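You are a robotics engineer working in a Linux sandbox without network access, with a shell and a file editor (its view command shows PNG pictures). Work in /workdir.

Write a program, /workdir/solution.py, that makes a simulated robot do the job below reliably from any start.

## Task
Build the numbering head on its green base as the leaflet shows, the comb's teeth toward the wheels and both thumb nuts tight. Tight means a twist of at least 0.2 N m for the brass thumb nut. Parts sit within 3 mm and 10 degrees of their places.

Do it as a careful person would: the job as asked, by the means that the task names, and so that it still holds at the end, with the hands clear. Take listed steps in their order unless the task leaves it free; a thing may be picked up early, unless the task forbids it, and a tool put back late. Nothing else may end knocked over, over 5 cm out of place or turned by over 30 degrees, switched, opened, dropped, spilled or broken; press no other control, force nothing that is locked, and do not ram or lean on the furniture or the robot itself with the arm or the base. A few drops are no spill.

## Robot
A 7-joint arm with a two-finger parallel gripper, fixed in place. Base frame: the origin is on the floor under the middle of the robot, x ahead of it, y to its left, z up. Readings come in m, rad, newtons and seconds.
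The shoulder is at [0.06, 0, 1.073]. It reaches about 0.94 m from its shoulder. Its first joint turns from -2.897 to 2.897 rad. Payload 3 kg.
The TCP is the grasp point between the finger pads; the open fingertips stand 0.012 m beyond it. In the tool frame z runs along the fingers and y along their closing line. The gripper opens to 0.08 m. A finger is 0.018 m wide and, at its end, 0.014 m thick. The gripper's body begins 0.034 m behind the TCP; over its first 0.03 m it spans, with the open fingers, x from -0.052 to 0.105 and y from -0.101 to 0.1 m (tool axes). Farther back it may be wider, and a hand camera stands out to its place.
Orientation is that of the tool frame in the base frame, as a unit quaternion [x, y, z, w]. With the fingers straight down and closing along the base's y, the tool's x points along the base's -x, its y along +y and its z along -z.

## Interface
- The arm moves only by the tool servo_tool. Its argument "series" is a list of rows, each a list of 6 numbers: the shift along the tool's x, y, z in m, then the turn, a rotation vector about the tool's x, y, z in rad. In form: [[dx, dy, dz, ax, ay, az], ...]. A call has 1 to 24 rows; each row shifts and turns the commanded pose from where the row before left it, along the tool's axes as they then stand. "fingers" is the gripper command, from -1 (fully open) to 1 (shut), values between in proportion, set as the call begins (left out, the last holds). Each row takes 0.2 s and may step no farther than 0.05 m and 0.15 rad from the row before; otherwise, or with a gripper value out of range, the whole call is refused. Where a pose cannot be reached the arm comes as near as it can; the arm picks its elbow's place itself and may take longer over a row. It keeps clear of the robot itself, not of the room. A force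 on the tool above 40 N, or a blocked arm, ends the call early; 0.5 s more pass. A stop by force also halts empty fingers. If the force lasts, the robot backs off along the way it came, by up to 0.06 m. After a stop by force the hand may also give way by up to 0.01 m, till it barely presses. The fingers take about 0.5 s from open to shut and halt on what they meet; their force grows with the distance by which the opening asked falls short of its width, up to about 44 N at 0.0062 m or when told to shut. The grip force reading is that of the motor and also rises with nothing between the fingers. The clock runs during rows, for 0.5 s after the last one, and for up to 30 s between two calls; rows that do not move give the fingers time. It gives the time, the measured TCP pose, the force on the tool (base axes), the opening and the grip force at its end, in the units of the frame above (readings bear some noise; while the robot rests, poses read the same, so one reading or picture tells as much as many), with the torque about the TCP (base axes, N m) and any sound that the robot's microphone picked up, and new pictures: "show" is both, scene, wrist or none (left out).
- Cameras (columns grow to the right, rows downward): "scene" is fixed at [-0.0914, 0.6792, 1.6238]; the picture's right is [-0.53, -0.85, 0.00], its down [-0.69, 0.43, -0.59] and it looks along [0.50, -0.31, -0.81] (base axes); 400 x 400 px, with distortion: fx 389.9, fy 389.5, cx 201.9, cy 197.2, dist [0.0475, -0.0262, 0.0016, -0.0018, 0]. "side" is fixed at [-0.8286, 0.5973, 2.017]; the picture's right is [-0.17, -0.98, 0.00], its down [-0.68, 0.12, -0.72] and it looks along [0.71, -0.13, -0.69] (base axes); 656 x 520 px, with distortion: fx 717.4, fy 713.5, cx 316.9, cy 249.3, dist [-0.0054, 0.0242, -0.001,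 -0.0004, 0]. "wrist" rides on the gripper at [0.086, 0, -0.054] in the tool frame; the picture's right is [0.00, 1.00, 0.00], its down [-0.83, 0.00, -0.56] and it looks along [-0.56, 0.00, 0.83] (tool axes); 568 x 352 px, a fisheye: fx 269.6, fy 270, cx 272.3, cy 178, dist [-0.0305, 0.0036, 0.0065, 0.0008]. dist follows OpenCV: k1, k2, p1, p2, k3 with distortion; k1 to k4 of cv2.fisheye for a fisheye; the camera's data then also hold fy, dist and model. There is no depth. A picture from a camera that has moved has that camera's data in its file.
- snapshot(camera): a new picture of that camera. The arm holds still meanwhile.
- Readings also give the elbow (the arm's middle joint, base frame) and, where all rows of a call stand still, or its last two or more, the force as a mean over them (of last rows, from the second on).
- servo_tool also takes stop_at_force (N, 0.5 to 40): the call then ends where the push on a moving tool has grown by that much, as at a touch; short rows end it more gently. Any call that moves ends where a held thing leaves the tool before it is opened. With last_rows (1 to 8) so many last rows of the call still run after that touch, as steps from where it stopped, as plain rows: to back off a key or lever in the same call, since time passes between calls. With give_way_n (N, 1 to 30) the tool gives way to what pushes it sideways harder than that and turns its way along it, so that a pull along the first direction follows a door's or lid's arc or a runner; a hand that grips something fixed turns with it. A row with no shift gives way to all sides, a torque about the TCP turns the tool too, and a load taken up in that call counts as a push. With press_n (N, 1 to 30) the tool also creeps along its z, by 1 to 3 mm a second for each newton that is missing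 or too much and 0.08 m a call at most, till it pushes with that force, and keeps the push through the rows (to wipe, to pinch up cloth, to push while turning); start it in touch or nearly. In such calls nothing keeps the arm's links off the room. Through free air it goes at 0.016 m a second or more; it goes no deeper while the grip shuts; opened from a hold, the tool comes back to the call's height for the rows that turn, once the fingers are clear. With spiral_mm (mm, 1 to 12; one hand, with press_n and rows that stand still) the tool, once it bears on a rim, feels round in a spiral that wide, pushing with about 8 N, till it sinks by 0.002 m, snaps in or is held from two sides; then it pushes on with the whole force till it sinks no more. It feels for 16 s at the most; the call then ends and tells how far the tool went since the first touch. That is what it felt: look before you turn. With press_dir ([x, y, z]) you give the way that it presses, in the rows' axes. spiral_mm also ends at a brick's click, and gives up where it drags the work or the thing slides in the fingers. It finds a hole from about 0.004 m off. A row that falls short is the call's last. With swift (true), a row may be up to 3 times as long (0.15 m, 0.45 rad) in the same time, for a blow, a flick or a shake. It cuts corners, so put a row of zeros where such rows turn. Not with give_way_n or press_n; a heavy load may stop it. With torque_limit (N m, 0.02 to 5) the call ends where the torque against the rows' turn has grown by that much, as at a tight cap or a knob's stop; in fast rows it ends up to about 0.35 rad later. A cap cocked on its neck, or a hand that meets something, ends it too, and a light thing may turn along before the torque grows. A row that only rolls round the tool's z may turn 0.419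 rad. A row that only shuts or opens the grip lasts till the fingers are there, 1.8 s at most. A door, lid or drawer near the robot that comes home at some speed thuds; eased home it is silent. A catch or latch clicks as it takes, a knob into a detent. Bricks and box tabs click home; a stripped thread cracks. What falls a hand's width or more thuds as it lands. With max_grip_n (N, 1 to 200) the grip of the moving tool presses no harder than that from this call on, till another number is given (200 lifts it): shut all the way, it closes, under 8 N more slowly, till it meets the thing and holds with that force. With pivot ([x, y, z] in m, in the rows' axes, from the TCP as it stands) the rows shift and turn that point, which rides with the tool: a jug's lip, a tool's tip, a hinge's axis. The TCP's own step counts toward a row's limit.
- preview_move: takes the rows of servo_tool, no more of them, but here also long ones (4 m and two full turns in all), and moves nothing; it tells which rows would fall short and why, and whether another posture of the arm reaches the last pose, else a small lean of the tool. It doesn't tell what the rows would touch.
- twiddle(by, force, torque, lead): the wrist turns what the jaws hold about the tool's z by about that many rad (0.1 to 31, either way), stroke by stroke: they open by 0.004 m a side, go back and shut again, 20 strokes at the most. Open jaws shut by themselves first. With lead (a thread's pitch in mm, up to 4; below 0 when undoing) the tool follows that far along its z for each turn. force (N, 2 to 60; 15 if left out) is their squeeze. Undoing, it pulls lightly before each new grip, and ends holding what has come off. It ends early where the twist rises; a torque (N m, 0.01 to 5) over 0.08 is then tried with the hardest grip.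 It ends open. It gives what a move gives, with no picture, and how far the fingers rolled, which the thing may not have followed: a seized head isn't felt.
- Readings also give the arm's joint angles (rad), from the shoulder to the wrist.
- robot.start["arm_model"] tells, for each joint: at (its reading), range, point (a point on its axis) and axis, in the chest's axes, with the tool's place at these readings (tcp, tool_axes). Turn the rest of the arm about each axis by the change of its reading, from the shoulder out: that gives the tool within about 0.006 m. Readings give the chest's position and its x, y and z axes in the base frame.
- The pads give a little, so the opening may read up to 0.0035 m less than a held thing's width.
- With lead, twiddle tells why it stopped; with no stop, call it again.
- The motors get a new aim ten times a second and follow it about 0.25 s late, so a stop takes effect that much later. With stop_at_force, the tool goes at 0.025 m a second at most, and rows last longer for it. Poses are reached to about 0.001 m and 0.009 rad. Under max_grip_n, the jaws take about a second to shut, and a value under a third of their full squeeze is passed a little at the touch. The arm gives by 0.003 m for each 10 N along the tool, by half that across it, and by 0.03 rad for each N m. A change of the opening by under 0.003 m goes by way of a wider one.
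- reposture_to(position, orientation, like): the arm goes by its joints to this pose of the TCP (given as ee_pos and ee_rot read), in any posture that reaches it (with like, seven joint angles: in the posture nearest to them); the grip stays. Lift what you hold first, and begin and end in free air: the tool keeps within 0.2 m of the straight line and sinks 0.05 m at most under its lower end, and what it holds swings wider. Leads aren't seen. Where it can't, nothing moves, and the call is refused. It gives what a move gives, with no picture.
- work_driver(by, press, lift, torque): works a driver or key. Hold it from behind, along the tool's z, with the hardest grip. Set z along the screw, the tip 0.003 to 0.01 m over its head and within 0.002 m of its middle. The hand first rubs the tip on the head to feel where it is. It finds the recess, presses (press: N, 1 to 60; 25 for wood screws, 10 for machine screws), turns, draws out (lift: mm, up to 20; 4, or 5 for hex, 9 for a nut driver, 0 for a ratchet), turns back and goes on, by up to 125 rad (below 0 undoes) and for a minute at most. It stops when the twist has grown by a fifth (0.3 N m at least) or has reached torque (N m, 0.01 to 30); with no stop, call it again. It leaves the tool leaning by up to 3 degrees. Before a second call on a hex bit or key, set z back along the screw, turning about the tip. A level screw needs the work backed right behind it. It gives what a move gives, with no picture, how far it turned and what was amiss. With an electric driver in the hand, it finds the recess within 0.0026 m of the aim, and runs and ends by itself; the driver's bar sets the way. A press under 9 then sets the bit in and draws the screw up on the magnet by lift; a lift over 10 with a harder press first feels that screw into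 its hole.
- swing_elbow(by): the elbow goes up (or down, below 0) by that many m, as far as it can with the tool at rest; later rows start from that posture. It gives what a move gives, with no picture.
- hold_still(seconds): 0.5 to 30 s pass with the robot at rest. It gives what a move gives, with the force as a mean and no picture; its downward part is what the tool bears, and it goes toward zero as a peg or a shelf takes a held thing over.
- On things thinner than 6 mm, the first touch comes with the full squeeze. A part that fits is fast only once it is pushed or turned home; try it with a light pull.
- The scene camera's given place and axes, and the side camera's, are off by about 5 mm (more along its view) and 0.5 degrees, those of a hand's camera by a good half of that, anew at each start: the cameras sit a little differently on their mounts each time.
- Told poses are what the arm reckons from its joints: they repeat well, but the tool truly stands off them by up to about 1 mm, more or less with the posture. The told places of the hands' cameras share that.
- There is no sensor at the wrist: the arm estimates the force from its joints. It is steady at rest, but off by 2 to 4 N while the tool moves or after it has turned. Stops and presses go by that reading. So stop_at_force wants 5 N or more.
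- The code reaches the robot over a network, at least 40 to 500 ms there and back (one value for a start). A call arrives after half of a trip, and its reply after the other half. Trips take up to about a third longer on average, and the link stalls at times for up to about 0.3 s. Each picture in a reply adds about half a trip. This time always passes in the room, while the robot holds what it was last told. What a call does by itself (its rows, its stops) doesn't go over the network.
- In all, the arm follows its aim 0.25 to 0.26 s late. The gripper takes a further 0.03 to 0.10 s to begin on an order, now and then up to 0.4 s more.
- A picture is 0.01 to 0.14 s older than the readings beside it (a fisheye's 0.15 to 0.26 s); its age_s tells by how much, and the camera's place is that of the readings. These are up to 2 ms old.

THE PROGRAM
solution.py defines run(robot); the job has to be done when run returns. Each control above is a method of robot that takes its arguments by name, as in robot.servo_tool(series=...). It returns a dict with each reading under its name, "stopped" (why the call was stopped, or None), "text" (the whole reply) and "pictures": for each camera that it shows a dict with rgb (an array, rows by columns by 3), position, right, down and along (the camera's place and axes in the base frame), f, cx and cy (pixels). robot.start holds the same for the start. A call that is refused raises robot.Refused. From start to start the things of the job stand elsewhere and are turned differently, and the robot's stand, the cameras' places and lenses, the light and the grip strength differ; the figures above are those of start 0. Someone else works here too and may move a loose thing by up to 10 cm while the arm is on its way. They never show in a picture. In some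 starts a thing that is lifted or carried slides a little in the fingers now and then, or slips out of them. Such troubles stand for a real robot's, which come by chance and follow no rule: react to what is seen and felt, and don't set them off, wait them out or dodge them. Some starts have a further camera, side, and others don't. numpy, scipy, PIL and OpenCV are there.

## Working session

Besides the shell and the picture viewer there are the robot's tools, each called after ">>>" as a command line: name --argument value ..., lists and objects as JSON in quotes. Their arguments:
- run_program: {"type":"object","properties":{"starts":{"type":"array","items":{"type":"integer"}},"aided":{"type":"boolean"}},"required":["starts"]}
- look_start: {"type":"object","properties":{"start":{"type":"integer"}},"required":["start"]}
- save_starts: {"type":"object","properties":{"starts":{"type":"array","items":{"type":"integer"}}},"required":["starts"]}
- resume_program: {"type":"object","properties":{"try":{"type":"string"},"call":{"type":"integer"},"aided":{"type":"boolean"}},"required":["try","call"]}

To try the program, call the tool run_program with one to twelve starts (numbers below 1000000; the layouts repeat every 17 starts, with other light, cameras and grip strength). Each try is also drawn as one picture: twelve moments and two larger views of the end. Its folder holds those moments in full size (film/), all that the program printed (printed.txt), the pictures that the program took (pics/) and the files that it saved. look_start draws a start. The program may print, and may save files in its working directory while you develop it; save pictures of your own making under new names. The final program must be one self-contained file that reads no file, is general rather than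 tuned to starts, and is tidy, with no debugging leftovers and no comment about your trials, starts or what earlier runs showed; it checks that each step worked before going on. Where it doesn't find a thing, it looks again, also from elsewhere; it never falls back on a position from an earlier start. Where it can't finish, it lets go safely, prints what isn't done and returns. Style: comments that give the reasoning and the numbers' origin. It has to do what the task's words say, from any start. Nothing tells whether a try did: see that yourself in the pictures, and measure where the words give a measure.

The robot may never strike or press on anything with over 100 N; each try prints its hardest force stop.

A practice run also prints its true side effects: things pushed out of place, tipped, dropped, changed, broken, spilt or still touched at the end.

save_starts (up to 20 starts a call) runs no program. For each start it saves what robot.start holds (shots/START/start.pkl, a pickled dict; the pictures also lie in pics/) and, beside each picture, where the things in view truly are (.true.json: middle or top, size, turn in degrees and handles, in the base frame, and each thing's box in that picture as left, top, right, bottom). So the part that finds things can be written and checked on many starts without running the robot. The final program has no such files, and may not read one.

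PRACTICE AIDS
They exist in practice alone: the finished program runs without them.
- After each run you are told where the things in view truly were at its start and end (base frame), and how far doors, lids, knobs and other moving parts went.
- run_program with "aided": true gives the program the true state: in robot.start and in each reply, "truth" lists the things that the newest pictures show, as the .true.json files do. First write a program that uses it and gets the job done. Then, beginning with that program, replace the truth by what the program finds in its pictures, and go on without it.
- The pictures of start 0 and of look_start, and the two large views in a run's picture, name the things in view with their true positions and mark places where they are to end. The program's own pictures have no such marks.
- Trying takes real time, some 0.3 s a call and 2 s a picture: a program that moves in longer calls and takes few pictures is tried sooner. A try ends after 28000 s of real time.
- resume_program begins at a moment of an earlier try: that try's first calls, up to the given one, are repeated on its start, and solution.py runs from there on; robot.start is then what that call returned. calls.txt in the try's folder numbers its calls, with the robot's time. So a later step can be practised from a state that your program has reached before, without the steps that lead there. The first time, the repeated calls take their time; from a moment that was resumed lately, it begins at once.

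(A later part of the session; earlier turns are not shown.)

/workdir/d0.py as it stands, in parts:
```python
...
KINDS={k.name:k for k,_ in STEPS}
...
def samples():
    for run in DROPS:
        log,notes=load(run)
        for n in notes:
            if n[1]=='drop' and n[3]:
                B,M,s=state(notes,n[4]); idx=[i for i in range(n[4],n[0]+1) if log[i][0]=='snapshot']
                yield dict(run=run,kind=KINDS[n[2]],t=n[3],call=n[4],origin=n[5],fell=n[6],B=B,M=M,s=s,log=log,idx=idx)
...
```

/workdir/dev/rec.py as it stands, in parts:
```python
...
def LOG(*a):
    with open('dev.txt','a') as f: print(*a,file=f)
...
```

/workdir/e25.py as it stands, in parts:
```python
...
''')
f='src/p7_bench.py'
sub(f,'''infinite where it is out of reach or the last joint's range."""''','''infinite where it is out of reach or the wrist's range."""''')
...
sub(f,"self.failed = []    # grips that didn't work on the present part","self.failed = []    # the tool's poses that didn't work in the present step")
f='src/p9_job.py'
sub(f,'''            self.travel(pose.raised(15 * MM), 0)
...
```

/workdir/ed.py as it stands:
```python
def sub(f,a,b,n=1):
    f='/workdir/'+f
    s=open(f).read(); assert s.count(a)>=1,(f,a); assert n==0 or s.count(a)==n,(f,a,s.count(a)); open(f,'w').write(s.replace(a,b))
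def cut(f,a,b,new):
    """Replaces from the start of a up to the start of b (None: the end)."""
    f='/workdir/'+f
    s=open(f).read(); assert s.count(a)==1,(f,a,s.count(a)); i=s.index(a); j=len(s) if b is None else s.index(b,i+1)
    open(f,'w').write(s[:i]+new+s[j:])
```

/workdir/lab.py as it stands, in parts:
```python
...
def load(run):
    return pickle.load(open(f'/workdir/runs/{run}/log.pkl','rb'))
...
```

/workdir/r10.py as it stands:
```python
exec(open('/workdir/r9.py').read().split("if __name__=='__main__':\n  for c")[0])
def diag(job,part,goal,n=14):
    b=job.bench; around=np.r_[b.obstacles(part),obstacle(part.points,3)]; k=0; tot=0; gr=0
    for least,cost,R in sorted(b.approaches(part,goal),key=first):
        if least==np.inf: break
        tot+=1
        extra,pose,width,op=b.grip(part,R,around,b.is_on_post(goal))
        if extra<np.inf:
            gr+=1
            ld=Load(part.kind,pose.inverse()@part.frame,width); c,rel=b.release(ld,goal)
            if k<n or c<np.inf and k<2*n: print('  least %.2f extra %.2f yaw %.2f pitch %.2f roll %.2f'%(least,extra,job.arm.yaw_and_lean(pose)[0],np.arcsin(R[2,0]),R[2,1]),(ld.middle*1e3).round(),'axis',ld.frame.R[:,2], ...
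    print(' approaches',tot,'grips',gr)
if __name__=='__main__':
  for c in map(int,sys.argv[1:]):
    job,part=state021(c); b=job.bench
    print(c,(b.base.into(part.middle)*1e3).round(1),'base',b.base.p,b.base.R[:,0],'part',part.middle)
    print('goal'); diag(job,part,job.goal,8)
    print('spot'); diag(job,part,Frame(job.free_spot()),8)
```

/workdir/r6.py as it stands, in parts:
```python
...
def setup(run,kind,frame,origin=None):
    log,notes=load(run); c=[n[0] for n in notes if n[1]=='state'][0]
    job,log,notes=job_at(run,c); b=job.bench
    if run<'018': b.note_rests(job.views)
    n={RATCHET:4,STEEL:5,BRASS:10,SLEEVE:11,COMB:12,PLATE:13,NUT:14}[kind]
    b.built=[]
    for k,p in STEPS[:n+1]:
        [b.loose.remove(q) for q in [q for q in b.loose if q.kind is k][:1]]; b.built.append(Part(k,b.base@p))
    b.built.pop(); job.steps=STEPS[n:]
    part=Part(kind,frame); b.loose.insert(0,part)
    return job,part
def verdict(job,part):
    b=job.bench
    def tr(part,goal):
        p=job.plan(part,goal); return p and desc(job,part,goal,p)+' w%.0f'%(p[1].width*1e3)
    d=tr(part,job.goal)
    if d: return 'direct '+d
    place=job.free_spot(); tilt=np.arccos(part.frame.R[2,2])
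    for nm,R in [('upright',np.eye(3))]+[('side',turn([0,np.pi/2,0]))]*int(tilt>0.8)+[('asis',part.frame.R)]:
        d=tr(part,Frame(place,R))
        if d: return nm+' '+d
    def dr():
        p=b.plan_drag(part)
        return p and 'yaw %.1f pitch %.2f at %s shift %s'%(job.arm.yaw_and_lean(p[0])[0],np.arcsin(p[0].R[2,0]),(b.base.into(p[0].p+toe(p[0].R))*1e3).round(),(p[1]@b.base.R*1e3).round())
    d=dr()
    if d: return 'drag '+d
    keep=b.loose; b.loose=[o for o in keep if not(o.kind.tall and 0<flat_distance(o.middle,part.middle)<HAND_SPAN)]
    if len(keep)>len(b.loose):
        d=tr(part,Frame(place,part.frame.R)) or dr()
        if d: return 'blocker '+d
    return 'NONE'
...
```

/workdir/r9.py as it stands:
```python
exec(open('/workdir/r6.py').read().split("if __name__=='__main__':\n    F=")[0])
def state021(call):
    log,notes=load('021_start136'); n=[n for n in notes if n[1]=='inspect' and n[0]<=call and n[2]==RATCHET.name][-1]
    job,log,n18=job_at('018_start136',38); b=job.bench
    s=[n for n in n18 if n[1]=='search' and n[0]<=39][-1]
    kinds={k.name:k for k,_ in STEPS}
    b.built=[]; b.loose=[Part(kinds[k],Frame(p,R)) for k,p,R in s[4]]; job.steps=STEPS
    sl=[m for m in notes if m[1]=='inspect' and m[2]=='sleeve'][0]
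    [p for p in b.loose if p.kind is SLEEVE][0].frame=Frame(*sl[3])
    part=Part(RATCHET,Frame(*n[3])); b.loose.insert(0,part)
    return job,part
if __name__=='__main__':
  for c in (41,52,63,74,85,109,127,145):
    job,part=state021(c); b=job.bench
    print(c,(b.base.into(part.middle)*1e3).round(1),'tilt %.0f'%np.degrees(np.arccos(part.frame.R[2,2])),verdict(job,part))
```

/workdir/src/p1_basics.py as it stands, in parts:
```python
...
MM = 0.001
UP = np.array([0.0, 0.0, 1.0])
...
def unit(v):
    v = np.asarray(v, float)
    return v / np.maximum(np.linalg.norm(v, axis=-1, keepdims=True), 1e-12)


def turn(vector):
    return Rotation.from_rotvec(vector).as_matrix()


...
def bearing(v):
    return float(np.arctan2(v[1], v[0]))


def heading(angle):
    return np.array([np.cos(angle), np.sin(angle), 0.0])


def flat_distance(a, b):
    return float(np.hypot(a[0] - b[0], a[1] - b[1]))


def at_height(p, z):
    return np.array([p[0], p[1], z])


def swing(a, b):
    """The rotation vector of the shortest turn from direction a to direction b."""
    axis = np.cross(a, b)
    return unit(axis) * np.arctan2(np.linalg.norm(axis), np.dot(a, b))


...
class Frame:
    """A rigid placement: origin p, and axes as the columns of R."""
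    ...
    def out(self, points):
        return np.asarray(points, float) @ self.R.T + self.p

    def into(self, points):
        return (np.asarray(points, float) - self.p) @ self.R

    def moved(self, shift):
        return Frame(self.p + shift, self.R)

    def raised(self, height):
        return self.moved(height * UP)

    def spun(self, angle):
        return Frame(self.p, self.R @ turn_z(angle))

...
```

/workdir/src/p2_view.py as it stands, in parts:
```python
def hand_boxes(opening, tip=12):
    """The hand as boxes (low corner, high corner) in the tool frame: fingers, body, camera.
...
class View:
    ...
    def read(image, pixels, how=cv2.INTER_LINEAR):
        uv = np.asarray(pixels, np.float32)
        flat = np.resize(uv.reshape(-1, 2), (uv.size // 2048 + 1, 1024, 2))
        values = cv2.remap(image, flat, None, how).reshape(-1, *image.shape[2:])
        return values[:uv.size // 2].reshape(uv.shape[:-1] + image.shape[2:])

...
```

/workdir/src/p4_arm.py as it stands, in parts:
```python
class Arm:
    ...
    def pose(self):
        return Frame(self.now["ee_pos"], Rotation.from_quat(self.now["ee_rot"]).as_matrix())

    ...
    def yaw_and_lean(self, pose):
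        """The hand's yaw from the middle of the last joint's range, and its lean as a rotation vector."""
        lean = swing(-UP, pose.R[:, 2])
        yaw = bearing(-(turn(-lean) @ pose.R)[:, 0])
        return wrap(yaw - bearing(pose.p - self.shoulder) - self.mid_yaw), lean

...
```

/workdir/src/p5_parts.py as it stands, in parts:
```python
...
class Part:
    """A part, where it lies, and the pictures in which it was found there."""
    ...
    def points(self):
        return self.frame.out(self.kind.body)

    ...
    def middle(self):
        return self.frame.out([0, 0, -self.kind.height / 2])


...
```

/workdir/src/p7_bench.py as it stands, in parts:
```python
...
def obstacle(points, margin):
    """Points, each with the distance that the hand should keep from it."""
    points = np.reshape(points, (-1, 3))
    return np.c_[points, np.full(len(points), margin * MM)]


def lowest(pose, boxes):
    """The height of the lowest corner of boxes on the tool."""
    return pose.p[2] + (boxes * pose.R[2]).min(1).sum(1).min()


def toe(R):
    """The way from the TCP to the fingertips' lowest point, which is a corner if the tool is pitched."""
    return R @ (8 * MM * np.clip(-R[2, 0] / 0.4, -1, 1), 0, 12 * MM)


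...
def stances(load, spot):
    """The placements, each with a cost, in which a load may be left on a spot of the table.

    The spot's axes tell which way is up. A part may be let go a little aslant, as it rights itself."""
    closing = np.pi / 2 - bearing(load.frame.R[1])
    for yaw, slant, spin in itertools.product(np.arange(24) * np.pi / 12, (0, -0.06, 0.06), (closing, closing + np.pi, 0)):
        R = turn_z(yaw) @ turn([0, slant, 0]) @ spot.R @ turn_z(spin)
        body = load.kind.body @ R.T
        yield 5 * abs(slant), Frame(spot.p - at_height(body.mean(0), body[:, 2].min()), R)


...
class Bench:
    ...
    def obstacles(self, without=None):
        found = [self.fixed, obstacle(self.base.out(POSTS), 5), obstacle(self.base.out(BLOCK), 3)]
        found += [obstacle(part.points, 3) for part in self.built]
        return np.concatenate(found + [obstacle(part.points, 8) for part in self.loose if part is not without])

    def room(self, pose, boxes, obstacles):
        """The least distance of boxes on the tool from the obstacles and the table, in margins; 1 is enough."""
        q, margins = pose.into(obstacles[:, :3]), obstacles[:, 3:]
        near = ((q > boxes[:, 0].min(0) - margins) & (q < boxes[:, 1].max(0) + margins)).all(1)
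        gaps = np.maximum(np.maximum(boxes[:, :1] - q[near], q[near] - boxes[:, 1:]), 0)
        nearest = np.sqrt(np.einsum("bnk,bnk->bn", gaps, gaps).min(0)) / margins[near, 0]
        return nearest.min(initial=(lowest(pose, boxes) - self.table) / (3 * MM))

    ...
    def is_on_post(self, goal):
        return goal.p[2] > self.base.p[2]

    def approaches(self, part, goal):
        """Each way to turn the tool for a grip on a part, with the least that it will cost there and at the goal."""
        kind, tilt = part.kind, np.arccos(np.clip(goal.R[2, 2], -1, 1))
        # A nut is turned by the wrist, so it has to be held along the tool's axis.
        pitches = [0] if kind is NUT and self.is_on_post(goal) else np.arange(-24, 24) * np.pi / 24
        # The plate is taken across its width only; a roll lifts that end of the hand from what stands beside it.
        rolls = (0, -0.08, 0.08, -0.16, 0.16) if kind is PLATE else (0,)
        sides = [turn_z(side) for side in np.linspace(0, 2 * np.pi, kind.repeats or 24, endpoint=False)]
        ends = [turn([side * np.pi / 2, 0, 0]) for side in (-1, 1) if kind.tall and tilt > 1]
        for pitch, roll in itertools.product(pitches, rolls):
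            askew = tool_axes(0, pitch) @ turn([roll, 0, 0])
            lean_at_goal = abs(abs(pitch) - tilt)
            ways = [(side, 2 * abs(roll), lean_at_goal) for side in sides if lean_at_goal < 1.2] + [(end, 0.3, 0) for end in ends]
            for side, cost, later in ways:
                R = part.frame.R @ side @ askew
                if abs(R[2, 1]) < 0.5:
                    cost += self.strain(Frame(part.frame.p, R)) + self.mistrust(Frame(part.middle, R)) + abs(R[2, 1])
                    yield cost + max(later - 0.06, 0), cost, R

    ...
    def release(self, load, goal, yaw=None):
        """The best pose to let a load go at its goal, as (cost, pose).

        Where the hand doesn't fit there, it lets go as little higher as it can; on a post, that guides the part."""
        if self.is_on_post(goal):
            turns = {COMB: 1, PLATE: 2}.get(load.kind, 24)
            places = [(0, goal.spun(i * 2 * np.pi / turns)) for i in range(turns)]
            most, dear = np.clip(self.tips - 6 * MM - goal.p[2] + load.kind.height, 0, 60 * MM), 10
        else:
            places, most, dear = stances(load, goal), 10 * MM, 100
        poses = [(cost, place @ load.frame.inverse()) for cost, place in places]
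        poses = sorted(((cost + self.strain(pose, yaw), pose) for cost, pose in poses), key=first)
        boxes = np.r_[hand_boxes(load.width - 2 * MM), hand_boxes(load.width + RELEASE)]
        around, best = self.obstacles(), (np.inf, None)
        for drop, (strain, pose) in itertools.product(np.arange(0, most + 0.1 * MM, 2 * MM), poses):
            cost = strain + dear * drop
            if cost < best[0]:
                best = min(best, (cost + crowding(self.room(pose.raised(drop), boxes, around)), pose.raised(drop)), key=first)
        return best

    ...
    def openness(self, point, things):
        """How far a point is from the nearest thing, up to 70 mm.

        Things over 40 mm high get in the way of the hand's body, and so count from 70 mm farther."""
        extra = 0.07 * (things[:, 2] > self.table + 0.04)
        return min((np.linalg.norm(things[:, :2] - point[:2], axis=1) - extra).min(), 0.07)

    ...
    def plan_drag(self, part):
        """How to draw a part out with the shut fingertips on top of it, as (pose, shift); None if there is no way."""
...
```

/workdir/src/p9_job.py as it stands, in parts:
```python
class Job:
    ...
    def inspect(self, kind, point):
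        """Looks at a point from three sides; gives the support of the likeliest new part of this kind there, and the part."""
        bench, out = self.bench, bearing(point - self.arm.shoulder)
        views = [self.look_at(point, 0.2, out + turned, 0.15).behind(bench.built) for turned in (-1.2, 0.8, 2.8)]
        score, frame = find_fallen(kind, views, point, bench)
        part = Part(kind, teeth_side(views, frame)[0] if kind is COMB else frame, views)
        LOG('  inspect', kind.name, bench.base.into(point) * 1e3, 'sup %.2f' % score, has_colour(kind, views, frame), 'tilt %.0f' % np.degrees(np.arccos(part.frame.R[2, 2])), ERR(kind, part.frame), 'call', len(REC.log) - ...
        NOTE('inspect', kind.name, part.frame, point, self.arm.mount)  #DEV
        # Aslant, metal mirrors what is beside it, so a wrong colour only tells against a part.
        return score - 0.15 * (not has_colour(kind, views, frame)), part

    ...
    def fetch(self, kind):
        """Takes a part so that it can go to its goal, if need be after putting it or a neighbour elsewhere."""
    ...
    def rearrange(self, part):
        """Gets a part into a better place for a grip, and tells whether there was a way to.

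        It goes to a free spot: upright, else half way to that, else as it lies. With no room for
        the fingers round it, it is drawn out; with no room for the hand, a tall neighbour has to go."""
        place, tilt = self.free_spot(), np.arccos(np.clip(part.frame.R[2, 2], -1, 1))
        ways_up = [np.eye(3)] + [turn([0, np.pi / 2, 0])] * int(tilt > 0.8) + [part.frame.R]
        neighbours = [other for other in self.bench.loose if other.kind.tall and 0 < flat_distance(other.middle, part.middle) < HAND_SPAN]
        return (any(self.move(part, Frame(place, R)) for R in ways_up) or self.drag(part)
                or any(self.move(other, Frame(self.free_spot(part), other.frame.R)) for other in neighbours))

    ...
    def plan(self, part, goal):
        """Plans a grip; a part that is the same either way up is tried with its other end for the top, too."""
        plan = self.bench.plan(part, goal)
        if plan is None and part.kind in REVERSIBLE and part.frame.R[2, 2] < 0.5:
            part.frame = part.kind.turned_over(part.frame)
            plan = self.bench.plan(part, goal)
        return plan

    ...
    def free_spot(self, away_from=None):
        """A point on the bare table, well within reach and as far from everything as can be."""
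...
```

```bash
cd /workdir && cp -r src bak/src_0520 && python3 - <<'EOF'
from ed import *
sub('src/p7_bench.py','''    The spot's axes tell which way is up. A part may be let go a little aslant, as it rights itself."""
    closing = np.pi / 2 - bearing(load.frame.R[1])
''','''    The spot's axes tell which way is up. A part may be let go a little aslant, as it rights itself.
    A tall one is best laid with its top away from the robot, as the hand can lean farthest that way."""
    closing, outward = np.pi / 2 - bearing(load.frame.R[1]), heading(bearing(spot.p))
''')
sub('src/p7_bench.py','''        yield 5 * abs(slant), Frame(spot.p - at_height(body.mean(0), body[:, 2].min()), R)
''','''        awry = load.kind.tall * (np.hypot(*R[:2, 2]) - R[:, 2] @ outward)
        yield 5 * abs(slant) + awry, Frame(spot.p - at_height(body.mean(0), body[:, 2].min()), R)
''')
sub('src/p7_bench.py','''    def room(self, pose, boxes, obstacles):
''','''    def settle(self, part):
        """Lays a part that was found nearly level flat on what is under it, whose height is better known."""
        axis, around = part.frame.R[:, 2], self.obstacles(part)
        if abs(axis[2]) > np.cos(0.1):
            R = turn(swing(axis, UP * np.sign(axis[2]))) @ part.frame.R
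            part.frame = Frame(part.middle + R[:, 2] * part.kind.height / 2, R)
            under = around[np.linalg.norm(around[:, :2] - part.middle[:2], axis=1) < 8 * MM, 2]
            rise = min(np.r_[under, self.table] - part.points[:, 2].min(), key=abs)
            part.frame = part.frame.raised(rise * (abs(rise) < 3 * MM))

    def room(self, pose, boxes, obstacles):
''')
sub('src/p9_job.py','''        LOG('  inspect', kind.name''','''        bench.settle(part)
        LOG('  inspect', kind.name''')
cut('src/p9_job.py','''        It goes to a free spot: upright, else''','''        neighbours = [other''','''        It goes to a free spot: upright, else so aslant that it tips upright, else on its side, else as it
        lies. With no room for the fingers round it, it is drawn out; with none for the hand, a tall neighbour goes."""
        place, tilt = self.free_spot(), np.arccos(np.clip(part.frame.R[2, 2], -1, 1))
        tipping = 0.8 * np.arctan2(part.kind.width, part.kind.height)
        ways_up = [turn([0, angle, 0]) for angle in (0, tipping, np.pi / 2) if angle < tilt + 0.7 * (angle != tipping)] + [part.frame.R]
''')
EOF
sed -i 's/    part=Part(kind,frame); b.loose.insert(0,part)/    part=Part(kind,frame); b.settle(part); b.loose.insert(0,part)/' r6.py
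sed -i "s/\[('upright',np.eye(3))\]+\[('side',turn(\[0,np.pi\/2,0\]))\]\*int(tilt>0.8)/[('upright',np.eye(3))]+[('tip',turn([0,tp,0])) for tp in [0.8*np.arctan2(part.kind.width,part.kind.height)] if tp<tilt]+[('side',turn([0,np.pi\/2,0]))]*int(tilt>0.87)/" r6.py
sed -i 's/part=Part(RATCHET,Frame(\*n\[3\])); /part=Part(RATCHET,Frame(*n[3])); b.settle(part); /' r9.py
grep -n "tip'" r6.py | cut -c1-80; python3 r9.py
```

```text
21:    for nm,R in [('upright',np.eye(3))]+[('tip',turn([0,tp,0])) for tp in [0.
41 [-33.4  29.2  -0.4] tilt 15 drag yaw -0.2 pitch -0.75 at [-33.  29.   2.] shift [ 7. 25.  0.]
52 [-29.5  43.3  -2. ] tilt nan direct yaw -0.5 pitch -0.52 roll -0.00 room 0.1 slack 20 pinch [ 8 11] | yaw 0.1 lean 0.52 drop 58 w29
63 [-24.8  57.9 -15.8] tilt 66 drag yaw -0.8 pitch -0.25 at [-27.  63. -23.] shift [-0. 25.  0.]
74 [-25.6  79.5 -28. ] tilt nan asis yaw -1.0 pitch 0.00 roll -0.00 room 0.3 slack 20 pinch [ 0 11] | yaw -0.8 lean 0.00 drop 2 w29
85 [-25.5  97.1 -28. ] tilt 180 asis yaw -1.0 pitch 0.00 roll -0.00 room 0.3 slack 20 pinch [ 0 11] | yaw -0.7 lean 0.00 drop 2 w29
109 [ 41.  158.5 -15.3] tilt 90 tip yaw -1.8 pitch -0.00 roll -0.19 room 0.5 slack 20 pinch [0 6] | yaw -1.4 lean 0.42 drop 0 w29
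127 [-68.8 155.2 -15.2] tilt 90 tip yaw -0.9 pitch 0.13 roll -0.17 room 0.4 slack 20 pinch [0 6] | yaw -0.9 lean 0.29 drop 0 w29
145 [ 23.  163.2 -15.3] tilt 90 tip yaw -0.9 pitch 0.00 roll -0.17 room 0.7 slack 20 pinch [0 6] | yaw -1.4 lean 0.42 drop 0 w29/workdir/r9.py:15: RuntimeWarning: invalid value encountered in arccos
  print(c,(b.base.into(part.middle)*1e3).round(1),'tilt %.0f'%np.degrees(np.arccos(part.frame.R[2,2])),verdict(job,part))
<string>:20: RuntimeWarning: invalid value encountered in arccos
```

```bash
cd /workdir && python3 - <<'EOF'
from ed import *
sub('src/p7_bench.py','np.arange(-24, 24) * np.pi / 24','np.arange(-32, 32) * np.pi / 32')
sub('src/p7_bench.py','stances(load, goal), 10 * MM, 100','stances(load, goal), (10 if load.kind.tall else 20) * MM, 100')
EOF
sed -i 's/np.arccos(part.frame.R\[2,2\])/np.arccos(np.clip(part.frame.R[2,2],-1,1))/g' r6.py r9.py; python3 r9.py; python3 r6.py
```

```text
41 [-33.4  29.2  -0.4] tilt 15 drag yaw -0.2 pitch -0.75 at [-33.  29.   2.] shift [ 7. 25.  0.]
52 [-29.5  43.3  -2. ] tilt 0 direct yaw -0.5 pitch -0.49 roll -0.00 room 0.1 slack 20 pinch [ 8 11] | yaw -1.5 lean 0.49 drop 58 w29
63 [-24.8  57.9 -15.8] tilt 66 drag yaw -0.8 pitch -0.25 at [-27.  63. -23.] shift [-0. 25.  0.]
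74 [-25.6  79.5 -28. ] tilt 180 asis yaw -1.0 pitch 0.00 roll -0.00 room 0.3 slack 20 pinch [ 0 11] | yaw -0.8 lean 0.00 drop 2 w29
85 [-25.5  97.1 -28. ] tilt 180 asis yaw -1.0 pitch 0.00 roll -0.00 room 0.3 slack 20 pinch [ 0 11] | yaw -0.7 lean 0.00 drop 2 w29
109 [ 41.  158.5 -15.3] tilt 90 tip yaw -1.8 pitch -0.00 roll -0.19 room 0.5 slack 20 pinch [0 6] | yaw -1.4 lean 0.42 drop 0 w29
127 [-68.8 155.2 -15.2] tilt 90 tip yaw -0.9 pitch 0.10 roll -0.17 room 0.5 slack 20 pinch [0 6] | yaw -0.9 lean 0.32 drop 0 w29
145 [ 23.  163.2 -15.3] tilt 90 tip yaw -0.9 pitch 0.10 roll -0.17 room 0.4 slack 20 pinch [0 6] | yaw -0.9 lean 0.32 drop 0 w29
0 107 sleeve [ 33 -75 -19] tilt 90: drag yaw 0.4 pitch 0.88 at [ 58. -81. -12.] shift [39. 23.  0.] 25s
1 107 umb nut [-196   -4  -11] tilt 0: direct yaw -0.7 pitch -0.00 roll -0.00 room 3.3 slack 20 pinch [0 8] | yaw -1.0 lean 0.00 drop 0 w26 0s
2 107 l wheel [115  47 -26] tilt 0: direct yaw 0.0 pitch 0.00 roll 0.00 room 1.1 slack 20 pinch [ 0 11] | yaw -0.6 lean 0.00 drop 12 w38 1s
3 111 sleeve [ 159 -104    5] tilt 0: direct yaw -0.8 pitch 0.00 roll 0.00 room 3.3 slack 20 pinch [0 4] | yaw -0.1 lean 0.00 drop 0 w20 0s
4 111 comb [-32 -76  -5] tilt 66: tip yaw 2.0 pitch 0.07 roll 0.02 room 3.3 slack 20 pinch [-21  -6] | yaw -1.6 lean 0.80 drop 8 w20 4s
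5 111 umb nut [-126   -4  -23] tilt 0: direct yaw 0.4 pitch 0.00 roll 0.00 room 1.0 slack 20 pinch [0 8] | yaw -0.6 lean 0.00 drop 0 w26 0s
6 111 ratchet [-103   92  -16] tilt 0: direct yaw -0.5 pitch -0.00 roll 0.00 room 0.3 slack 20 pinch [ 0 11] | yaw -0.5 lean 0.00 drop 18 w29 1s
7 111 s wheel [155  50   3] tilt 0: direct yaw -0.7 pitch -0.00 roll -0.00 room 3.3 slack 20 pinch [0 6] | yaw -0.7 lean 0.00 drop 6 w38 0s
8 111 ratchet [-221  139  -16] tilt 180: asis yaw -0.6 pitch 0.00 roll -0.00 room 0.3 slack 10 pinch [ 0 11] | yaw -0.8 lean 0.00 drop 2 w29 2s
9 111 l wheel [166  99  -7] tilt 21: direct yaw -0.7 pitch 0.37 roll 0.02 room 0.4 slack 20 pinch [0 6] | yaw -0.7 lean 0.00 drop 18 w38 2s
10 111 umb nut [-115  -31  -23] tilt 0: direct yaw 0.6 pitch 0.00 roll 0.00 room 1.0 slack 20 pinch [0 8] | yaw -0.6 lean 0.00 drop 0 w26 0s
11 115 sleeve [ 44 222 -19] tilt 90: direct yaw 0.7 pitch 0.58 roll -0.04 room 0.9 slack 20 pinch [-4  7] | yaw -0.1 lean 0.98 drop 0 w20 1s
12 115 comb [115 -88 -19] tilt 90: side yaw -0.4 pitch 0.00 roll 0.00 room 0.9 slack 20 pinch [23  4] | yaw 2.3 lean 0.00 drop 2 w32 2s
13 115 p plate [-53 -38  -1] tilt 0: upright yaw 0.4 pitch -0.49 roll -0.00 room 0.3 slack 20 pinch [-35  30] | yaw -1.2 lean 0.43 drop 0 w32 7s
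14 115 umb nut [-60  25   4] tilt 7: upright yaw -0.3 pitch -0.69 roll -0.07 room 0.4 slack 20 pinch [ 4 10] | yaw -1.3 lean 0.53 drop 0 w26 3s
15 115 ratchet [-14  79 -28] tilt 0: direct yaw -0.7 pitch -0.00 roll -0.00 room 0.3 slack 20 pinch [ 0 11] | yaw -0.3 lean 0.00 drop 18 w29 1s
16 115 s wheel [0 0 4] tilt 0: NONE 83s
17 115 ratchet [-133  111  -28] tilt 0: direct yaw -2.2 pitch 0.00 roll -0.00 room 0.3 slack 20 pinch [ 0 11] | yaw -0.4 lean 0.00 drop 18 w29 1s
18 115 l wheel [22 25  6] tilt 25: blocker yaw -1.2 pitch -0.77 roll -0.17 room 0.0 slack 20 pinch [ 8 12] | yaw -0.9 lean 0.05 drop 0 w38 23s
19 115 umb nut [-376   85  -23] tilt 180: side yaw 1.0 pitch -0.59 roll 0.00 room 1.1 slack 20 pinch [ 9 13] | yaw 0.5 lean 0.92 drop 6 w26 4s
20 115 ratchet [-94  59 -28] tilt 0: direct yaw -0.4 pitch 0.00 roll -0.00 room 0.3 slack 20 pinch [ 0 11] | yaw -0.3 lean 0.00 drop 18 w29 1s
21 116 sleeve [103 -93 -19] tilt 90: tip yaw 1.3 pitch -0.20 roll -0.09 room 0.8 slack 20 pinch [3 7] | yaw 1.7 lean 1.09 drop 0 w20 8s
22 116 comb [ 69 -70  -5] tilt 68: drag yaw 2.2 pitch 0.00 at [ 69. -70.  14.] shift [ 12. -43.   0.] 4s
23 116 p plate [-94 -32 -27] tilt 0: upright yaw -0.9 pitch -0.00 roll -0.00 room 1.0 slack 20 pinch [44 12] | yaw -0.9 lean 0.00 drop 0 w32 6s
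24 116 ratchet [-58 104 -28] tilt 180: asis yaw -0.9 pitch 0.00 roll -0.00 room 0.3 slack 20 pinch [ 0 11] | yaw -0.8 lean 0.00 drop 2 w29 2s
25 116 s wheel [200  56  -1] tilt 25: direct yaw -2.2 pitch 0.44 roll -0.05 room 2.7 slack 20 pinch [0 6] | yaw -0.6 lean 0.00 drop 6 w38 0s
26 116 ratchet [-238   89  -16] tilt 0: direct yaw 0.7 pitch -0.00 roll -0.00 room 0.3 slack 10 pinch [ 0 11] | yaw -0.6 lean 0.00 drop 18 w29 2s
27 116 l wheel [175 106  -6] tilt 0: direct yaw -0.7 pitch 0.00 roll -0.00 room 1.8 slack 20 pinch [0 6] | yaw -0.6 lean 0.00 drop 18 w38 1s
28 116 umb nut [ 22 -52   2] tilt 160: asis yaw 2.0 pitch -0.45 roll 0.01 room 0.5 slack 20 pinch [0 8] | yaw -0.7 lean 0.45 drop 0 w26 4s
29 118 sleeve [ 249 -110  -19] tilt 90: side yaw -1.8 pitch -0.20 roll 0.12 room 0.1 slack 20 pinch [49 -3] | yaw 2.2 lean 0.20 drop 0 w20 15s
30 118 comb [ 415 -206  -19] tilt 90: direct yaw 2.0 pitch 0.89 roll -0.02 room 1.3 slack 20 pinch [-4  9] | yaw 0.7 lean 0.69 drop 52 w20 0s
31 118 l wheel [190  86  -6] tilt 6: direct yaw -0.9 pitch -0.11 roll 0.00 room 2.3 slack 20 pinch [0 6] | yaw -0.3 lean 0.00 drop 18 w38 1s
32 118 ratchet [-158   25  -28] tilt 180: asis yaw -0.1 pitch 0.00 roll 0.00 room 0.3 slack 20 pinch [ 0 11] | yaw -0.8 lean 0.00 drop 2 w29 2s
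33 119 sleeve [ 75  95 -19] tilt 90: direct yaw 0.2 pitch 0.48 roll 0.02 room 1.3 slack 20 pinch [ 4 11] | yaw 0.1 lean 1.08 drop 0 w20 1s
34 119 comb [ 298 -150  -19] tilt 90: side yaw -2.1 pitch 0.00 roll -0.03 room 1.0 slack 20 pinch [9 5] | yaw -0.8 lean 0.00 drop 0 w20 0s
35 119 p plate [ -1 -46  -1] tilt 0: upright yaw 0.5 pitch 0.98 roll 0.09 room 0.3 slack 10 pinch [18 47] | yaw -2.1 lean 0.93 drop 8 w32 9s
36 123 sleeve [129 111 -19] tilt 89: direct yaw 0.7 pitch 0.48 roll -0.04 room 0.8 slack 20 pinch [-4  7] | yaw -0.0 lean 1.08 drop 0 w20 1s
37 123 comb [  56 -124  -19] tilt 90: tip yaw -1.4 pitch -0.19 roll -0.01 room 1.0 slack 20 pinch [2 6] | yaw 1.5 lean 1.09 drop 0 w20 2s
38 123 p plate [-134 -104  -23] tilt 14: upright yaw 1.8 pitch 0.00 roll 0.09 room 0.2 slack 20 pinch [44  9] | yaw -0.8 lean 0.17 drop 4 w32 5s
39 123 ratchet [-184  108  -16] tilt 0: direct yaw -0.6 pitch -0.00 roll 0.00 room 0.3 slack 20 pinch [ 0 11] | yaw -0.3 lean 0.00 drop 18 w29 0s
40 123 l wheel [108  15 -26] tilt 0: direct yaw -2.4 pitch -0.20 roll -0.00 room 1.2 slack 10 pinch [ 4 13] | yaw -0.1 lean 0.20 drop 16 w38 2s
41 123 s wheel [189 -59 -10] tilt 15: direct yaw -0.0 pitch -0.26 roll 0.05 room 0.7 slack 20 pinch [0 6] | yaw -0.4 lean 0.00 drop 6 w38 0s
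42 123 ratchet [-123   56  -28] tilt 180: asis yaw -0.0 pitch 0.00 roll -0.00 room 0.3 slack 20 pinch [ 0 11] | yaw -0.7 lean 0.00 drop 2 w29 2s
43 123 umb nut [ -7 149 -23] tilt 0: direct yaw -0.9 pitch -0.00 roll -0.00 room 1.0 slack 20 pinch [0 8] | yaw -0.8 lean 0.00 drop 0 w26 0s
44 129 sleeve [ 152 -127  -19] tilt 90: tip yaw -0.1 pitch -0.20 roll -0.02 room 0.5 slack 20 pinch [1 5] | yaw 1.7 lean 1.09 drop 0 w20 5s
45 129 comb [107 -54 -19] tilt 90: side yaw -1.3 pitch 0.00 roll -0.02 room 1.0 slack 20 pinch [47  5] | yaw 2.2 lean 0.00 drop 0 w20 3s
46 129 p plate [-89 -34  -8] tilt 19: direct yaw 0.7 pitch -0.53 roll 0.04 room 0.7 slack 20 pinch [ 8 12] | yaw 0.6 lean 0.20 drop 0 w32 1s
47 129 umb nut [-198   31  -23] tilt 0: direct yaw -0.8 pitch -0.00 roll -0.00 room 1.0 slack 20 pinch [0 8] | yaw -0.8 lean 0.00 drop 0 w26 0s
48 129 ratchet [-16  40  -2] tilt 0: direct yaw -0.9 pitch -0.39 roll 0.00 room 0.0 slack 20 pinch [ 5 10] | yaw -1.6 lean 0.39 drop 30 w29 1s
c45 136 ratchet [-35  22   1] tilt 19: blocker yaw -0.2 pitch -0.75 at [-37.  27.   1.] shift [-7. 25.  0.] 19s
c85 136 l wheel [19 23  4] tilt 19: blocker yaw -1.4 pitch -0.75 at [28. 33.  4.] shift [21. 21.  0.] 26s
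c124 136 ratchet [-72  29  -2] tilt 0: direct yaw 0.2 pitch -0.49 roll 0.00 room 0.4 slack 20 pinch [ 8 11] | yaw -0.1 lean 0.49 drop 30 w29 2s
c181 136 sleeve [-77 125 -19] tilt 90: tip yaw 1.9 pitch -0.20 roll 0.00 room 1.0 slack 20 pinch [1 6] | yaw 1.7 lean 1.09 drop 0 w20 12s
c220 136 comb [ 144 -163  -15] tilt 90: drag yaw -1.3 pitch 0.00 at [ 144. -163.   -4.] shift [12. 43.  0.] 3s
c40 142 ratchet [-140   73  -16] tilt 0: direct yaw -1.9 pitch 0.10 roll -0.00 room 0.1 slack 20 pinch [-2 11] | yaw -0.2 lean 0.10 drop 22 w29 1s
c101 142 l wheel [137  13 -17] tilt 31: direct yaw -2.3 pitch 0.28 roll 0.26 room 0.5 slack 20 pinch [-6 12] | yaw 0.2 lean 0.20 drop 18 w38 2s
c108 142 l wheel [ 193 -160   32] tilt 116: direct yaw 2.1 pitch 0.94 roll -0.00 room 2.6 slack 20 pinch [0 6] | yaw 0.2 lean 1.08 drop 50 w38 1s
c115 142 l wheel [ 139 -188  -12] tilt 117: drag yaw -1.0 pitch -0.12 at [ 143. -180.    5.] shift [ 7. 28.  0.] 5s
c149 142 ratchet [-198   75  -16] tilt 0: direct yaw -1.7 pitch -0.00 roll 0.00 room 0.3 slack 20 pinch [ 0 11] | yaw -0.2 lean 0.00 drop 18 w29 1s
c190 142 sleeve [264  22 -19] tilt 90: drag yaw -0.8 pitch 0.00 at [264.  22.  -9.] shift [12. 43.  0.] 23s
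c197 142 sleeve [ 117 -105  -19] tilt 90: tip yaw -0.8 pitch -0.30 roll 0.00 room 1.0 slack 20 pinch [48 -8] | yaw 1.5 lean 0.99 drop 10 w20 5s
c215 142 sleeve [-43 155 -19] tilt 90: direct yaw -0.8 pitch 0.49 roll 0.00 room 1.3 slack 20 pinch [-4  7] | yaw -0.0 lean 1.08 drop 2 w20 1s
c260 142 comb [124   9  -5] tilt 66: direct yaw 0.3 pitch 0.96 roll 0.01 room 1.3 slack 20 pinch [0 4] | yaw 0.6 lean 0.20 drop 12 w20 0s
c301 142 p plate [-88 -41  -7] tilt 19: direct yaw 0.5 pitch -0.51 roll 0.17 room 0.3 slack 20 pinch [4 8] | yaw 0.7 lean 0.21 drop 4 w32 0s
c329 142 umb nut [-207 -132  -16] tilt 104: side yaw 0.3 pitch -0.14 roll 0.25 room 0.4 slack 20 pinch [ 2 10] | yaw -0.9 lean 0.39 drop 0 w26 1s
c336 142 umb nut [247   5 -19] tilt 16: upright yaw -1.2 pitch -0.02 roll -0.00 room 0.0 slack 20 pinch [ 0 13] | yaw -0.9 lean 0.29 drop 0 w26 2s
c343 142 umb nut [-56 145 -23] tilt 0: direct yaw -0.8 pitch -0.00 roll 0.00 room 1.0 slack 20 pinch [0 8] | yaw -0.8 lean 0.00 drop 0 w26 0s
c371 142 umb nut [-255 -103  -14] tilt 113: side yaw 0.4 pitch 0.01 roll 0.24 room 0.8 slack 20 pinch [0 8] | yaw -0.9 lean 0.39 drop 0 w26 1s
c378 142 umb nut [-206 -134  -14] tilt 89: side yaw 0.4 pitch -0.20 roll 0.26 room 0.4 slack 20 pinch [0 8] | yaw -0.9 lean 0.20 drop 0 w26 1s
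c385 142 umb nut [-46  35   3] tilt 0: upright yaw -0.3 pitch -0.69 roll -0.00 room 0.9 slack 20 pinch [ 4 10] | yaw -1.4 lean 0.63 drop 8 w26 5s
c45 146 ratchet [-75 173  -7] tilt 0: direct yaw -0.6 pitch 0.00 roll 0.00 room 3.3 slack 20 pinch [0 6] | yaw -0.3 lean 0.00 drop 24 w29 0s
c84 146 l wheel [ 97  75 -26] tilt 0: direct yaw -1.3 pitch -0.00 roll -0.00 room 1.1 slack 20 pinch [ 0 11] | yaw -0.4 lean 0.00 drop 12 w38 1s
c119 146 ratchet [-124  157  -10] tilt 22: direct yaw -0.5 pitch 0.17 roll -0.13 room 0.4 slack 20 pinch [-3 11] | yaw -0.0 lean 0.20 drop 26 w29 1s
c160 146 sleeve [  -4 -111  -19] tilt 90: side yaw -0.8 pitch 0.20 roll -0.01 room 0.4 slack 10 pinch [6 6] | yaw -2.2 lean 0.32 drop 4 w70 18s
c45 151 ratchet [-152    3  -28] tilt 180: asis yaw -0.0 pitch 0.00 roll 0.00 room 0.3 slack 20 pinch [ 0 11] | yaw -0.8 lean 0.00 drop 2 w29 2s
c86 151 l wheel [105  41 -26] tilt 0: direct yaw 0.4 pitch 0.00 roll 0.00 room 1.1 slack 20 pinch [ 0 11] | yaw -0.4 lean 0.00 drop 12 w38 1s
c126 151 ratchet [-91  48 -28] tilt 0: direct yaw 0.1 pitch 0.00 roll -0.00 room 0.3 slack 20 pinch [ 0 11] | yaw -0.2 lean 0.00 drop 18 w29 1s
c143 151 ratchet [-91  48 -28] tilt 0: direct yaw 0.1 pitch -0.00 roll 0.00 room 0.3 slack 20 pinch [ 0 11] | yaw -0.2 lean 0.00 drop 18 w29 1s
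c187 151 sleeve [213 109 -19] tilt 90: drag yaw 2.1 pitch 0.00 at [213. 109.  -9.] shift [39. 23.  0.] 25s
```

```bash
cd /workdir && cat > r11.py <<'EOF'
exec(open('/workdir/r10.py').read().split("if __name__=='__main__':\n  for c in map")[0])
job,part=state021(85); b=job.bench
sp=job.free_spot(); print(sp,flat_distance(sp,job.arm.shoulder), b.base.into(sp))
diag(job,part,Frame(sp,turn([0,np.pi/2,0])),20)
EOF
python3 r11.py
```

```text
[0.3  0.3  0.74] 0.3853787264812539 [ 0.04  0.16 -0.03]
 approaches 95 grips 0
```

```bash
cd /workdir && cat >> r11.py <<'EOF'
goal=Frame(sp,turn([0,np.pi/2,0])); around=np.r_[b.obstacles(part),obstacle(part.points,3)]
for least,cost,R in sorted(b.approaches(part,goal),key=first)[:95:5]:
    off=(-1*MM*UP-toe(R))@R; pose=Frame(part.middle+R@(off*(1,0,1)),R); bx=hand_boxes(0.049,10)
    print('%.2f pitch %.2f yaw %.2f'%(least,np.arcsin(R[2,0]),job.arm.yaw_and_lean(pose)[0]),np.array([b.room(pose,bx[i:i+1],around) for i in range(8)]),(lowest(pose,bx[:1])-b.table)*1e3,(part.middle[2]-b.table)*1e3)
EOF
python3 r11.py
```

```text
[0.3  0.3  0.74] 0.3853787264812539 [ 0.04  0.16 -0.03]
 approaches 95 grips 0
1.52 pitch 1.08 yaw -1.00 [ 0.21  0.    0.21  2.12 -2.73 -4.12  0.    0.  ] 0.6199115771293728 2.0000000000000018
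1.52 pitch 0.79 yaw -1.00 [ 0.45  3.63  0.45  3.63  0.    0.   20.13 23.43] 1.3535533905931763 2.0000000000000018
1.53 pitch 0.39 yaw -0.37 [ 0.71  5.14  0.71  5.14  0.    0.   19.3  23.61] 2.1411986456887355 2.0000000000000018
1.53 pitch 0.98 yaw -0.38 [ 0.29  2.65  0.29  0.   -0.85 -1.86  0.    0.  ] 0.8639360475853897 2.0000000000000018
1.55 pitch 0.69 yaw -1.63 [ 0.53  0.    0.53  4.08  0.    0.   20.22 23.83] 1.594430980480066 2.0000000000000018
1.55 pitch -1.08 yaw -1.64 [  0.21   2.12   0.21   2.12   0.69   0.   -13.02 -19.05] 0.6199115771293728 2.0000000000000018
1.55 pitch -0.49 yaw -1.63 [ 0.69  0.71  0.69  4.86 10.4  12.75  2.86  2.57] 2.0567474234577388 2.0000000000000018
1.56 pitch 0.88 yaw 0.25 [ 0.37  3.16  0.37  0.    0.    0.   19.85 22.81] 1.1092708882831648 2.0000000000000018
1.56 pitch 0.39 yaw 0.26 [ 0.71  5.14  0.71  0.    0.    0.   19.3  23.61] 2.1411986456887355 2.0000000000000018
1.56 pitch -0.98 yaw 0.27 [  0.29   2.65   0.29   2.65   0.65   0.45 -10.55 -15.72] 0.8639360475853897 2.0000000000000018
1.58 pitch 0.39 yaw -2.26 [ 0.71  0.    0.71  5.14  0.2   0.   19.3  23.61] 2.1411986456887355 2.0000000000000018
1.58 pitch -0.39 yaw -2.25 [0.71 0.   0.71 5.14 0.2  0.   5.53 6.27] 2.1411986456887355 2.0000000000000018
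1.59 pitch 0.59 yaw 0.89 [ 0.61  4.49  0.61  0.    0.    0.   20.12 24.  ] 1.829583875075702 2.0000000000000018
1.59 pitch -0.98 yaw 0.90 [  0.29   2.65   0.29   0.     0.     0.   -10.55 -15.72] 0.8639360475853897 2.0000000000000018
1.59 pitch -0.49 yaw 0.88 [0.69 4.86 0.69 0.   0.2  0.   2.86 0.  ] 2.0567474234577388 2.0000000000000018
1.63 pitch 0.69 yaw 1.51 [ 0.53  4.08  0.53  4.08  0.95  4.94 20.22 23.83] 1.594430980480066 2.0000000000000018
1.63 pitch -0.88 yaw 1.52 [  0.37   3.16   0.37   0.     0.     0.    -7.98 -12.23] 1.1092708882831648 2.0000000000000018
1.63 pitch -0.39 yaw 1.51 [0.71 5.14 0.71 0.21 0.   0.   0.   0.13] 2.1411986456887355 2.0000000000000018
1.66 pitch -0.69 yaw 2.14 [ 0.53  4.08  0.53  4.08  0.    0.   -2.62 -4.93] 1.594430980480066 2.0000000000000018
```

```bash
cd /workdir && sed -i 's/tipping = 0.8 \* np.arctan2/tipping = 0.5 * np.arctan2/' src/p9_job.py && cat > r12.py <<'EOF'
"""Offline: the whole chain of rearrangements for each recorded drop, with ideal physics."""
exec(open('/workdir/r6.py').read().split("def verdict")[0])
def chain(job,part):
    b=job.bench; out=[]; kind=part.kind
    def pick(part,goal):
        p=job.plan(part,goal)
        if p:
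            job.load=p[1]; job.p=p; b.loose.remove(part)
            if b.is_on_post(goal): out.append('direct(%.2f)'%np.arcsin(p[0].R[2,0]))
        return bool(p)
    def set_down(spot):
        ld=job.load; pose=b.release(ld,spot)[1]; f=pose@ld.frame; q=Part(ld.kind,f); drop=q.points[:,2].min()-b.table
        tilt=np.arccos(np.clip(f.R[2,2],-1,1)); want=0 if tilt<1.2 else np.pi/2 if tilt<2.2 else np.pi
        R=turn(unit(np.cross(UP,f.R[:,2]))*(want-tilt))@f.R
        q=Part(ld.kind,Frame(q.middle+R[:,2]*ld.kind.height/2,R)); q.frame=q.frame.raised(b.table-q.points[:,2].min())
        if not ld.kind.repeats: q.frame=q.frame.spun(bearing(q.frame.R[2]))
        out.append('%s>%.0f(%.2f,%.2f,d%.0f)'%('' if ld.kind is kind else ld.kind.name,np.degrees(tilt),np.arcsin(job.p[0].R[2,0]),np.arcsin(pose.R[2,0]),drop*1e3))
        b.loose.insert(0,q); job.load=None
    def drag(part):
        p=b.plan_drag(part)
        if p: out.append('drag'); part.frame=part.frame.moved(0.7*p[1])
        return bool(p)
    job.pick,job.set_down,job.drag=pick,set_down,drag
    try: job.fetch(kind)
    except Trouble as e: out.append('FAIL')
    return ' '.join(out)
def one(a):
    i,run,name,f=a; kind=KINDS[name]; job,part=setup(run,kind,Frame(*f[:2])); t0=time.process_time()
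    s='%s %s %s %s tilt %.0f:'%(i,run[9:],name[-7:],(job.bench.base.into(part.middle)*1e3).round().astype(int),np.degrees(np.arccos(np.clip(part.frame.R[2,2],-1,1))))
    v=chain(job,part)
    return s+' %s %.0fs'%(v,time.process_time()-t0) if not v.startswith('direct') else None
if __name__=='__main__':
    F=pickle.load(open('fallen.pkl','rb')); S=list(samples())
    A=[(i,S[i]['run'],S[i]['kind'].name,F[i]) for i in sorted(F) if i!=16]
    for run in ('018_start136','018_start142','018_start146','018_start151'):
        for n in load(run)[1]:
            if n[1]=='inspect' and not (run[-3:]=='142' and n[0] in (108,115,190,197,336,371,378)): A.append(('c%d'%n[0],run,n[2],n[3]))
    if len(sys.argv)>1: A=[a for a in A if eval(sys.argv[1],{'i':a[0]})]
    with Pool(2) as p:
        for r in p.imap(one,A):
            if r: print(r[:220],flush=True)
EOF
time python3 r12.py
```

```text
0 107 sleeve [ 33 -75 -19] tilt 90: drag direct(0.59) 27s
4 111 comb [-32 -76  -5] tilt 66: >90(-0.42,0.00,d0) >11(-0.29,1.08,d-0) direct(0.00) 6s
8 111 ratchet [-221  139  -16] tilt 180: >180(0.00,0.00,d2) >180(0.00,0.00,d2) >180(-0.00,-0.00,d2) >180(-0.00,-0.00,d2) >180(-0.00,-0.00,d2) >180(-0.00,-0.00,d2) FAIL 9s
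12 115 comb [115 -88 -19] tilt 90: >90(0.00,0.00,d2) >11(0.59,-0.78,d8) direct(-0.00) 6s
13 115 p plate [-53 -38  -1] tilt 0: >3(-0.49,-0.43,d0) direct(-0.00) 7s
14 115 umb nut [-60  25   4] tilt 7: >3(-0.69,-0.53,d0) direct(-0.00) 3s
18 115 l wheel [22 25  6] tilt 25: sleeve>0(0.00,0.00,d0) direct(-0.68) 23s
19 115 umb nut [-376   85  -23] tilt 180: >93(-0.59,0.92,d6) >3(-0.59,0.92,d10) direct(-0.00) 6s
21 116 sleeve [103 -93 -19] tilt 90: >90(-0.00,0.00,d0) direct(0.49) 10s
22 116 comb [ 69 -70  -5] tilt 68: drag >11(-0.09,0.88,d4) direct(-0.00) 7s
23 116 p plate [-94 -32 -27] tilt 0: >0(-0.00,-0.00,d0) direct(-0.00) 6s
24 116 ratchet [-58 104 -28] tilt 180: >180(0.00,0.00,d2) >180(0.00,-0.00,d2) >180(-0.00,-0.00,d2) >180(-0.00,-0.00,d2) >180(-0.00,-0.00,d2) >180(-0.00,0.00,d2) FAIL 9s
28 116 umb nut [ 22 -52   2] tilt 160: >160(-0.45,-0.45,d0) >93(0.88,-0.63,d8) >31(0.59,-0.44,d-0) direct(0.00) 12s
29 118 sleeve [ 249 -110  -19] tilt 90: >90(-0.20,-0.20,d0) direct(0.49) 17s
32 118 ratchet [-158   25  -28] tilt 180: >180(0.00,0.00,d2) >180(-0.00,-0.00,d2) >180(0.00,0.00,d2) >180(-0.00,-0.00,d2) >180(0.00,0.00,d2) >180(-0.00,-0.00,d2) FAIL 9s
34 119 comb [ 298 -150  -19] tilt 90: >90(0.00,-0.00,d0) >11(0.69,-0.68,d0) direct(-0.00) 4s
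35 119 p plate [ -1 -46  -1] tilt 0: >3(0.98,0.92,d8) direct(-0.00) 10s
37 123 comb [  56 -124  -19] tilt 90: >11(-0.29,1.08,d0) direct(-0.00) 3s
38 123 p plate [-134 -104  -23] tilt 14: >3(0.00,-0.06,d4) direct(-0.00) 6s
42 123 ratchet [-123   56  -28] tilt 180: >180(0.00,0.00,d2) >180(0.00,0.00,d2) >180(0.00,0.00,d2) >180(0.00,0.00,d2) >180(0.00,0.00,d2) >180(0.00,-0.00,d2) FAIL 9s
44 129 sleeve [ 152 -127  -19] tilt 90: >11(-0.30,1.08,d0) direct(0.00) 5s
45 129 comb [107 -54 -19] tilt 90: >90(0.00,0.00,d0) >11(-0.29,1.08,d-0) direct(0.00) 6s
c45 136 ratchet [-35  22   1] tilt 19: sleeve>0(0.00,0.00,d0) drag direct(-0.51) 23s
c85 136 l wheel [19 23  4] tilt 19: sleeve>0(0.00,0.00,d0) drag direct(-0.52) 35s
c181 136 sleeve [-77 125 -19] tilt 90: >11(-0.29,1.08,d0) direct(-0.00) 12s
c220 136 comb [ 144 -163  -15] tilt 90: drag >90(-0.33,-0.15,d0) >90(0.34,-0.24,d-0) >90(-0.33,0.10,d-0) >90(-0.10,0.07,d-0) >90(-0.02,0.04,d-0) FAIL 13s
c329 142 umb nut [-207 -132  -16] tilt 104: >90(-0.14,-0.39,d0) >31(0.59,-0.44,d0) direct(0.00) 6s
c385 142 umb nut [-46  35   3] tilt 0: >3(-0.69,-0.63,d8) direct(0.00) 5s
c160 146 sleeve [  -4 -111  -19] tilt 90: >90(0.20,0.32,d4) direct(0.49) 19s
c45 151 ratchet [-152    3  -28] tilt 180: >180(0.00,0.00,d2) >180(0.00,0.00,d2) >180(0.00,0.00,d2) >180(0.00,0.00,d2) >180(0.00,0.00,d2) >180(0.00,0.00,d2) FAIL 9s
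c187 151 sleeve [213 109 -19] tilt 90: drag >90(-0.29,0.26,d6) direct(0.49) 38s
real	3m39.196s
user	6m38.916s
sys	0m1.739s
```

```bash
cd /workdir && cat > r11.py <<'EOF'
exec(open('/workdir/r12.py').read().split("if __name__=='__main__':\n    F=")[0])
exec("def diag"+open('/workdir/r10.py').read().split("def diag")[1].split("if __name__")[0])
for run,c in (('018_start151',45),('018_start136',220)):
    n=[n for n in load(run)[1] if n[1]=='inspect' and n[0]==c][0]
    job,part=setup(run,KINDS[n[2]],Frame(*n[3][:2])); b=job.bench; print(chain(job,part))
    part=b.loose[0]; sp=job.free_spot(); print('part',part.middle,b.base.into(part.middle),part.frame.R,'spot',sp,flat_distance(sp,job.arm.shoulder), b.base.into(sp), b.openness(sp,b.obstacles()))
    diag(job,part,Frame(sp,turn([0,np.pi/2 if c==45 else 0.14,0])),20)
EOF
python3 r11.py
```

```text
>180(0.00,0.00,d2) >180(0.00,0.00,d2) >180(0.00,0.00,d2) >180(0.00,0.00,d2) >180(0.00,0.00,d2) >180(0.00,0.00,d2) FAIL
part [0.31 0.44 0.74] [ 0.02  0.16 -0.03] [[ 0.69 -0.73  0.  ]
 [-0.73 -0.69  0.  ]
 [ 0.    0.   -1.  ]] spot [0.38 0.39 0.74] 0.49918837025557716 [-0.06  0.15 -0.03] 0.07
 approaches 107 grips 0
drag >90(-0.33,-0.15,d0) >90(0.34,-0.24,d-0) >90(-0.33,0.10,d-0) >90(-0.10,0.07,d-0) >90(-0.02,0.04,d-0) FAIL
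part [0.33 0.28 0.75] [-0.    0.16 -0.02] [[ 0.49 -0.08  0.87]
 [-0.86  0.13  0.5 ]
 [-0.15 -0.99 -0.  ]] spot [0.26 0.33 0.74] 0.3877869473333666 [ 0.08  0.17 -0.03] 0.07
  least 1.55 extra 2.58 yaw -1.01 pitch 0.58 roll 0.15 [-7.  6.  7.] axis [-0.83 -0.   -0.56] release 1.96
  least 1.56 extra 2.43 yaw -1.01 pitch 0.48 roll 0.15 [-8.  6.  6.] axis [-0.88 -0.   -0.47] release inf
  least 1.56 extra 2.40 yaw -1.02 pitch 0.39 roll 0.15 [-8.  6.  6.] axis [-0.92 -0.   -0.38] release inf
  least 1.57 extra 2.59 yaw -1.03 pitch 0.29 roll 0.15 [-7.  6.  7.] axis [-0.96 -0.   -0.29] release inf
  least 1.69 extra 2.90 yaw 2.11 pitch -0.48 roll -0.15 [29. -6. -5.] axis [ 0.88  0.   -0.47] release 2.14
  least 1.70 extra 2.87 yaw 2.10 pitch -0.39 roll -0.15 [30. -6. -3.] axis [ 0.92  0.   -0.38] release inf
  least 1.71 extra 2.59 yaw 2.11 pitch -0.29 roll -0.15 [ 7. -6.  7.] axis [ 0.96  0.   -0.29] release 1.54
 approaches 15 grips 7
```

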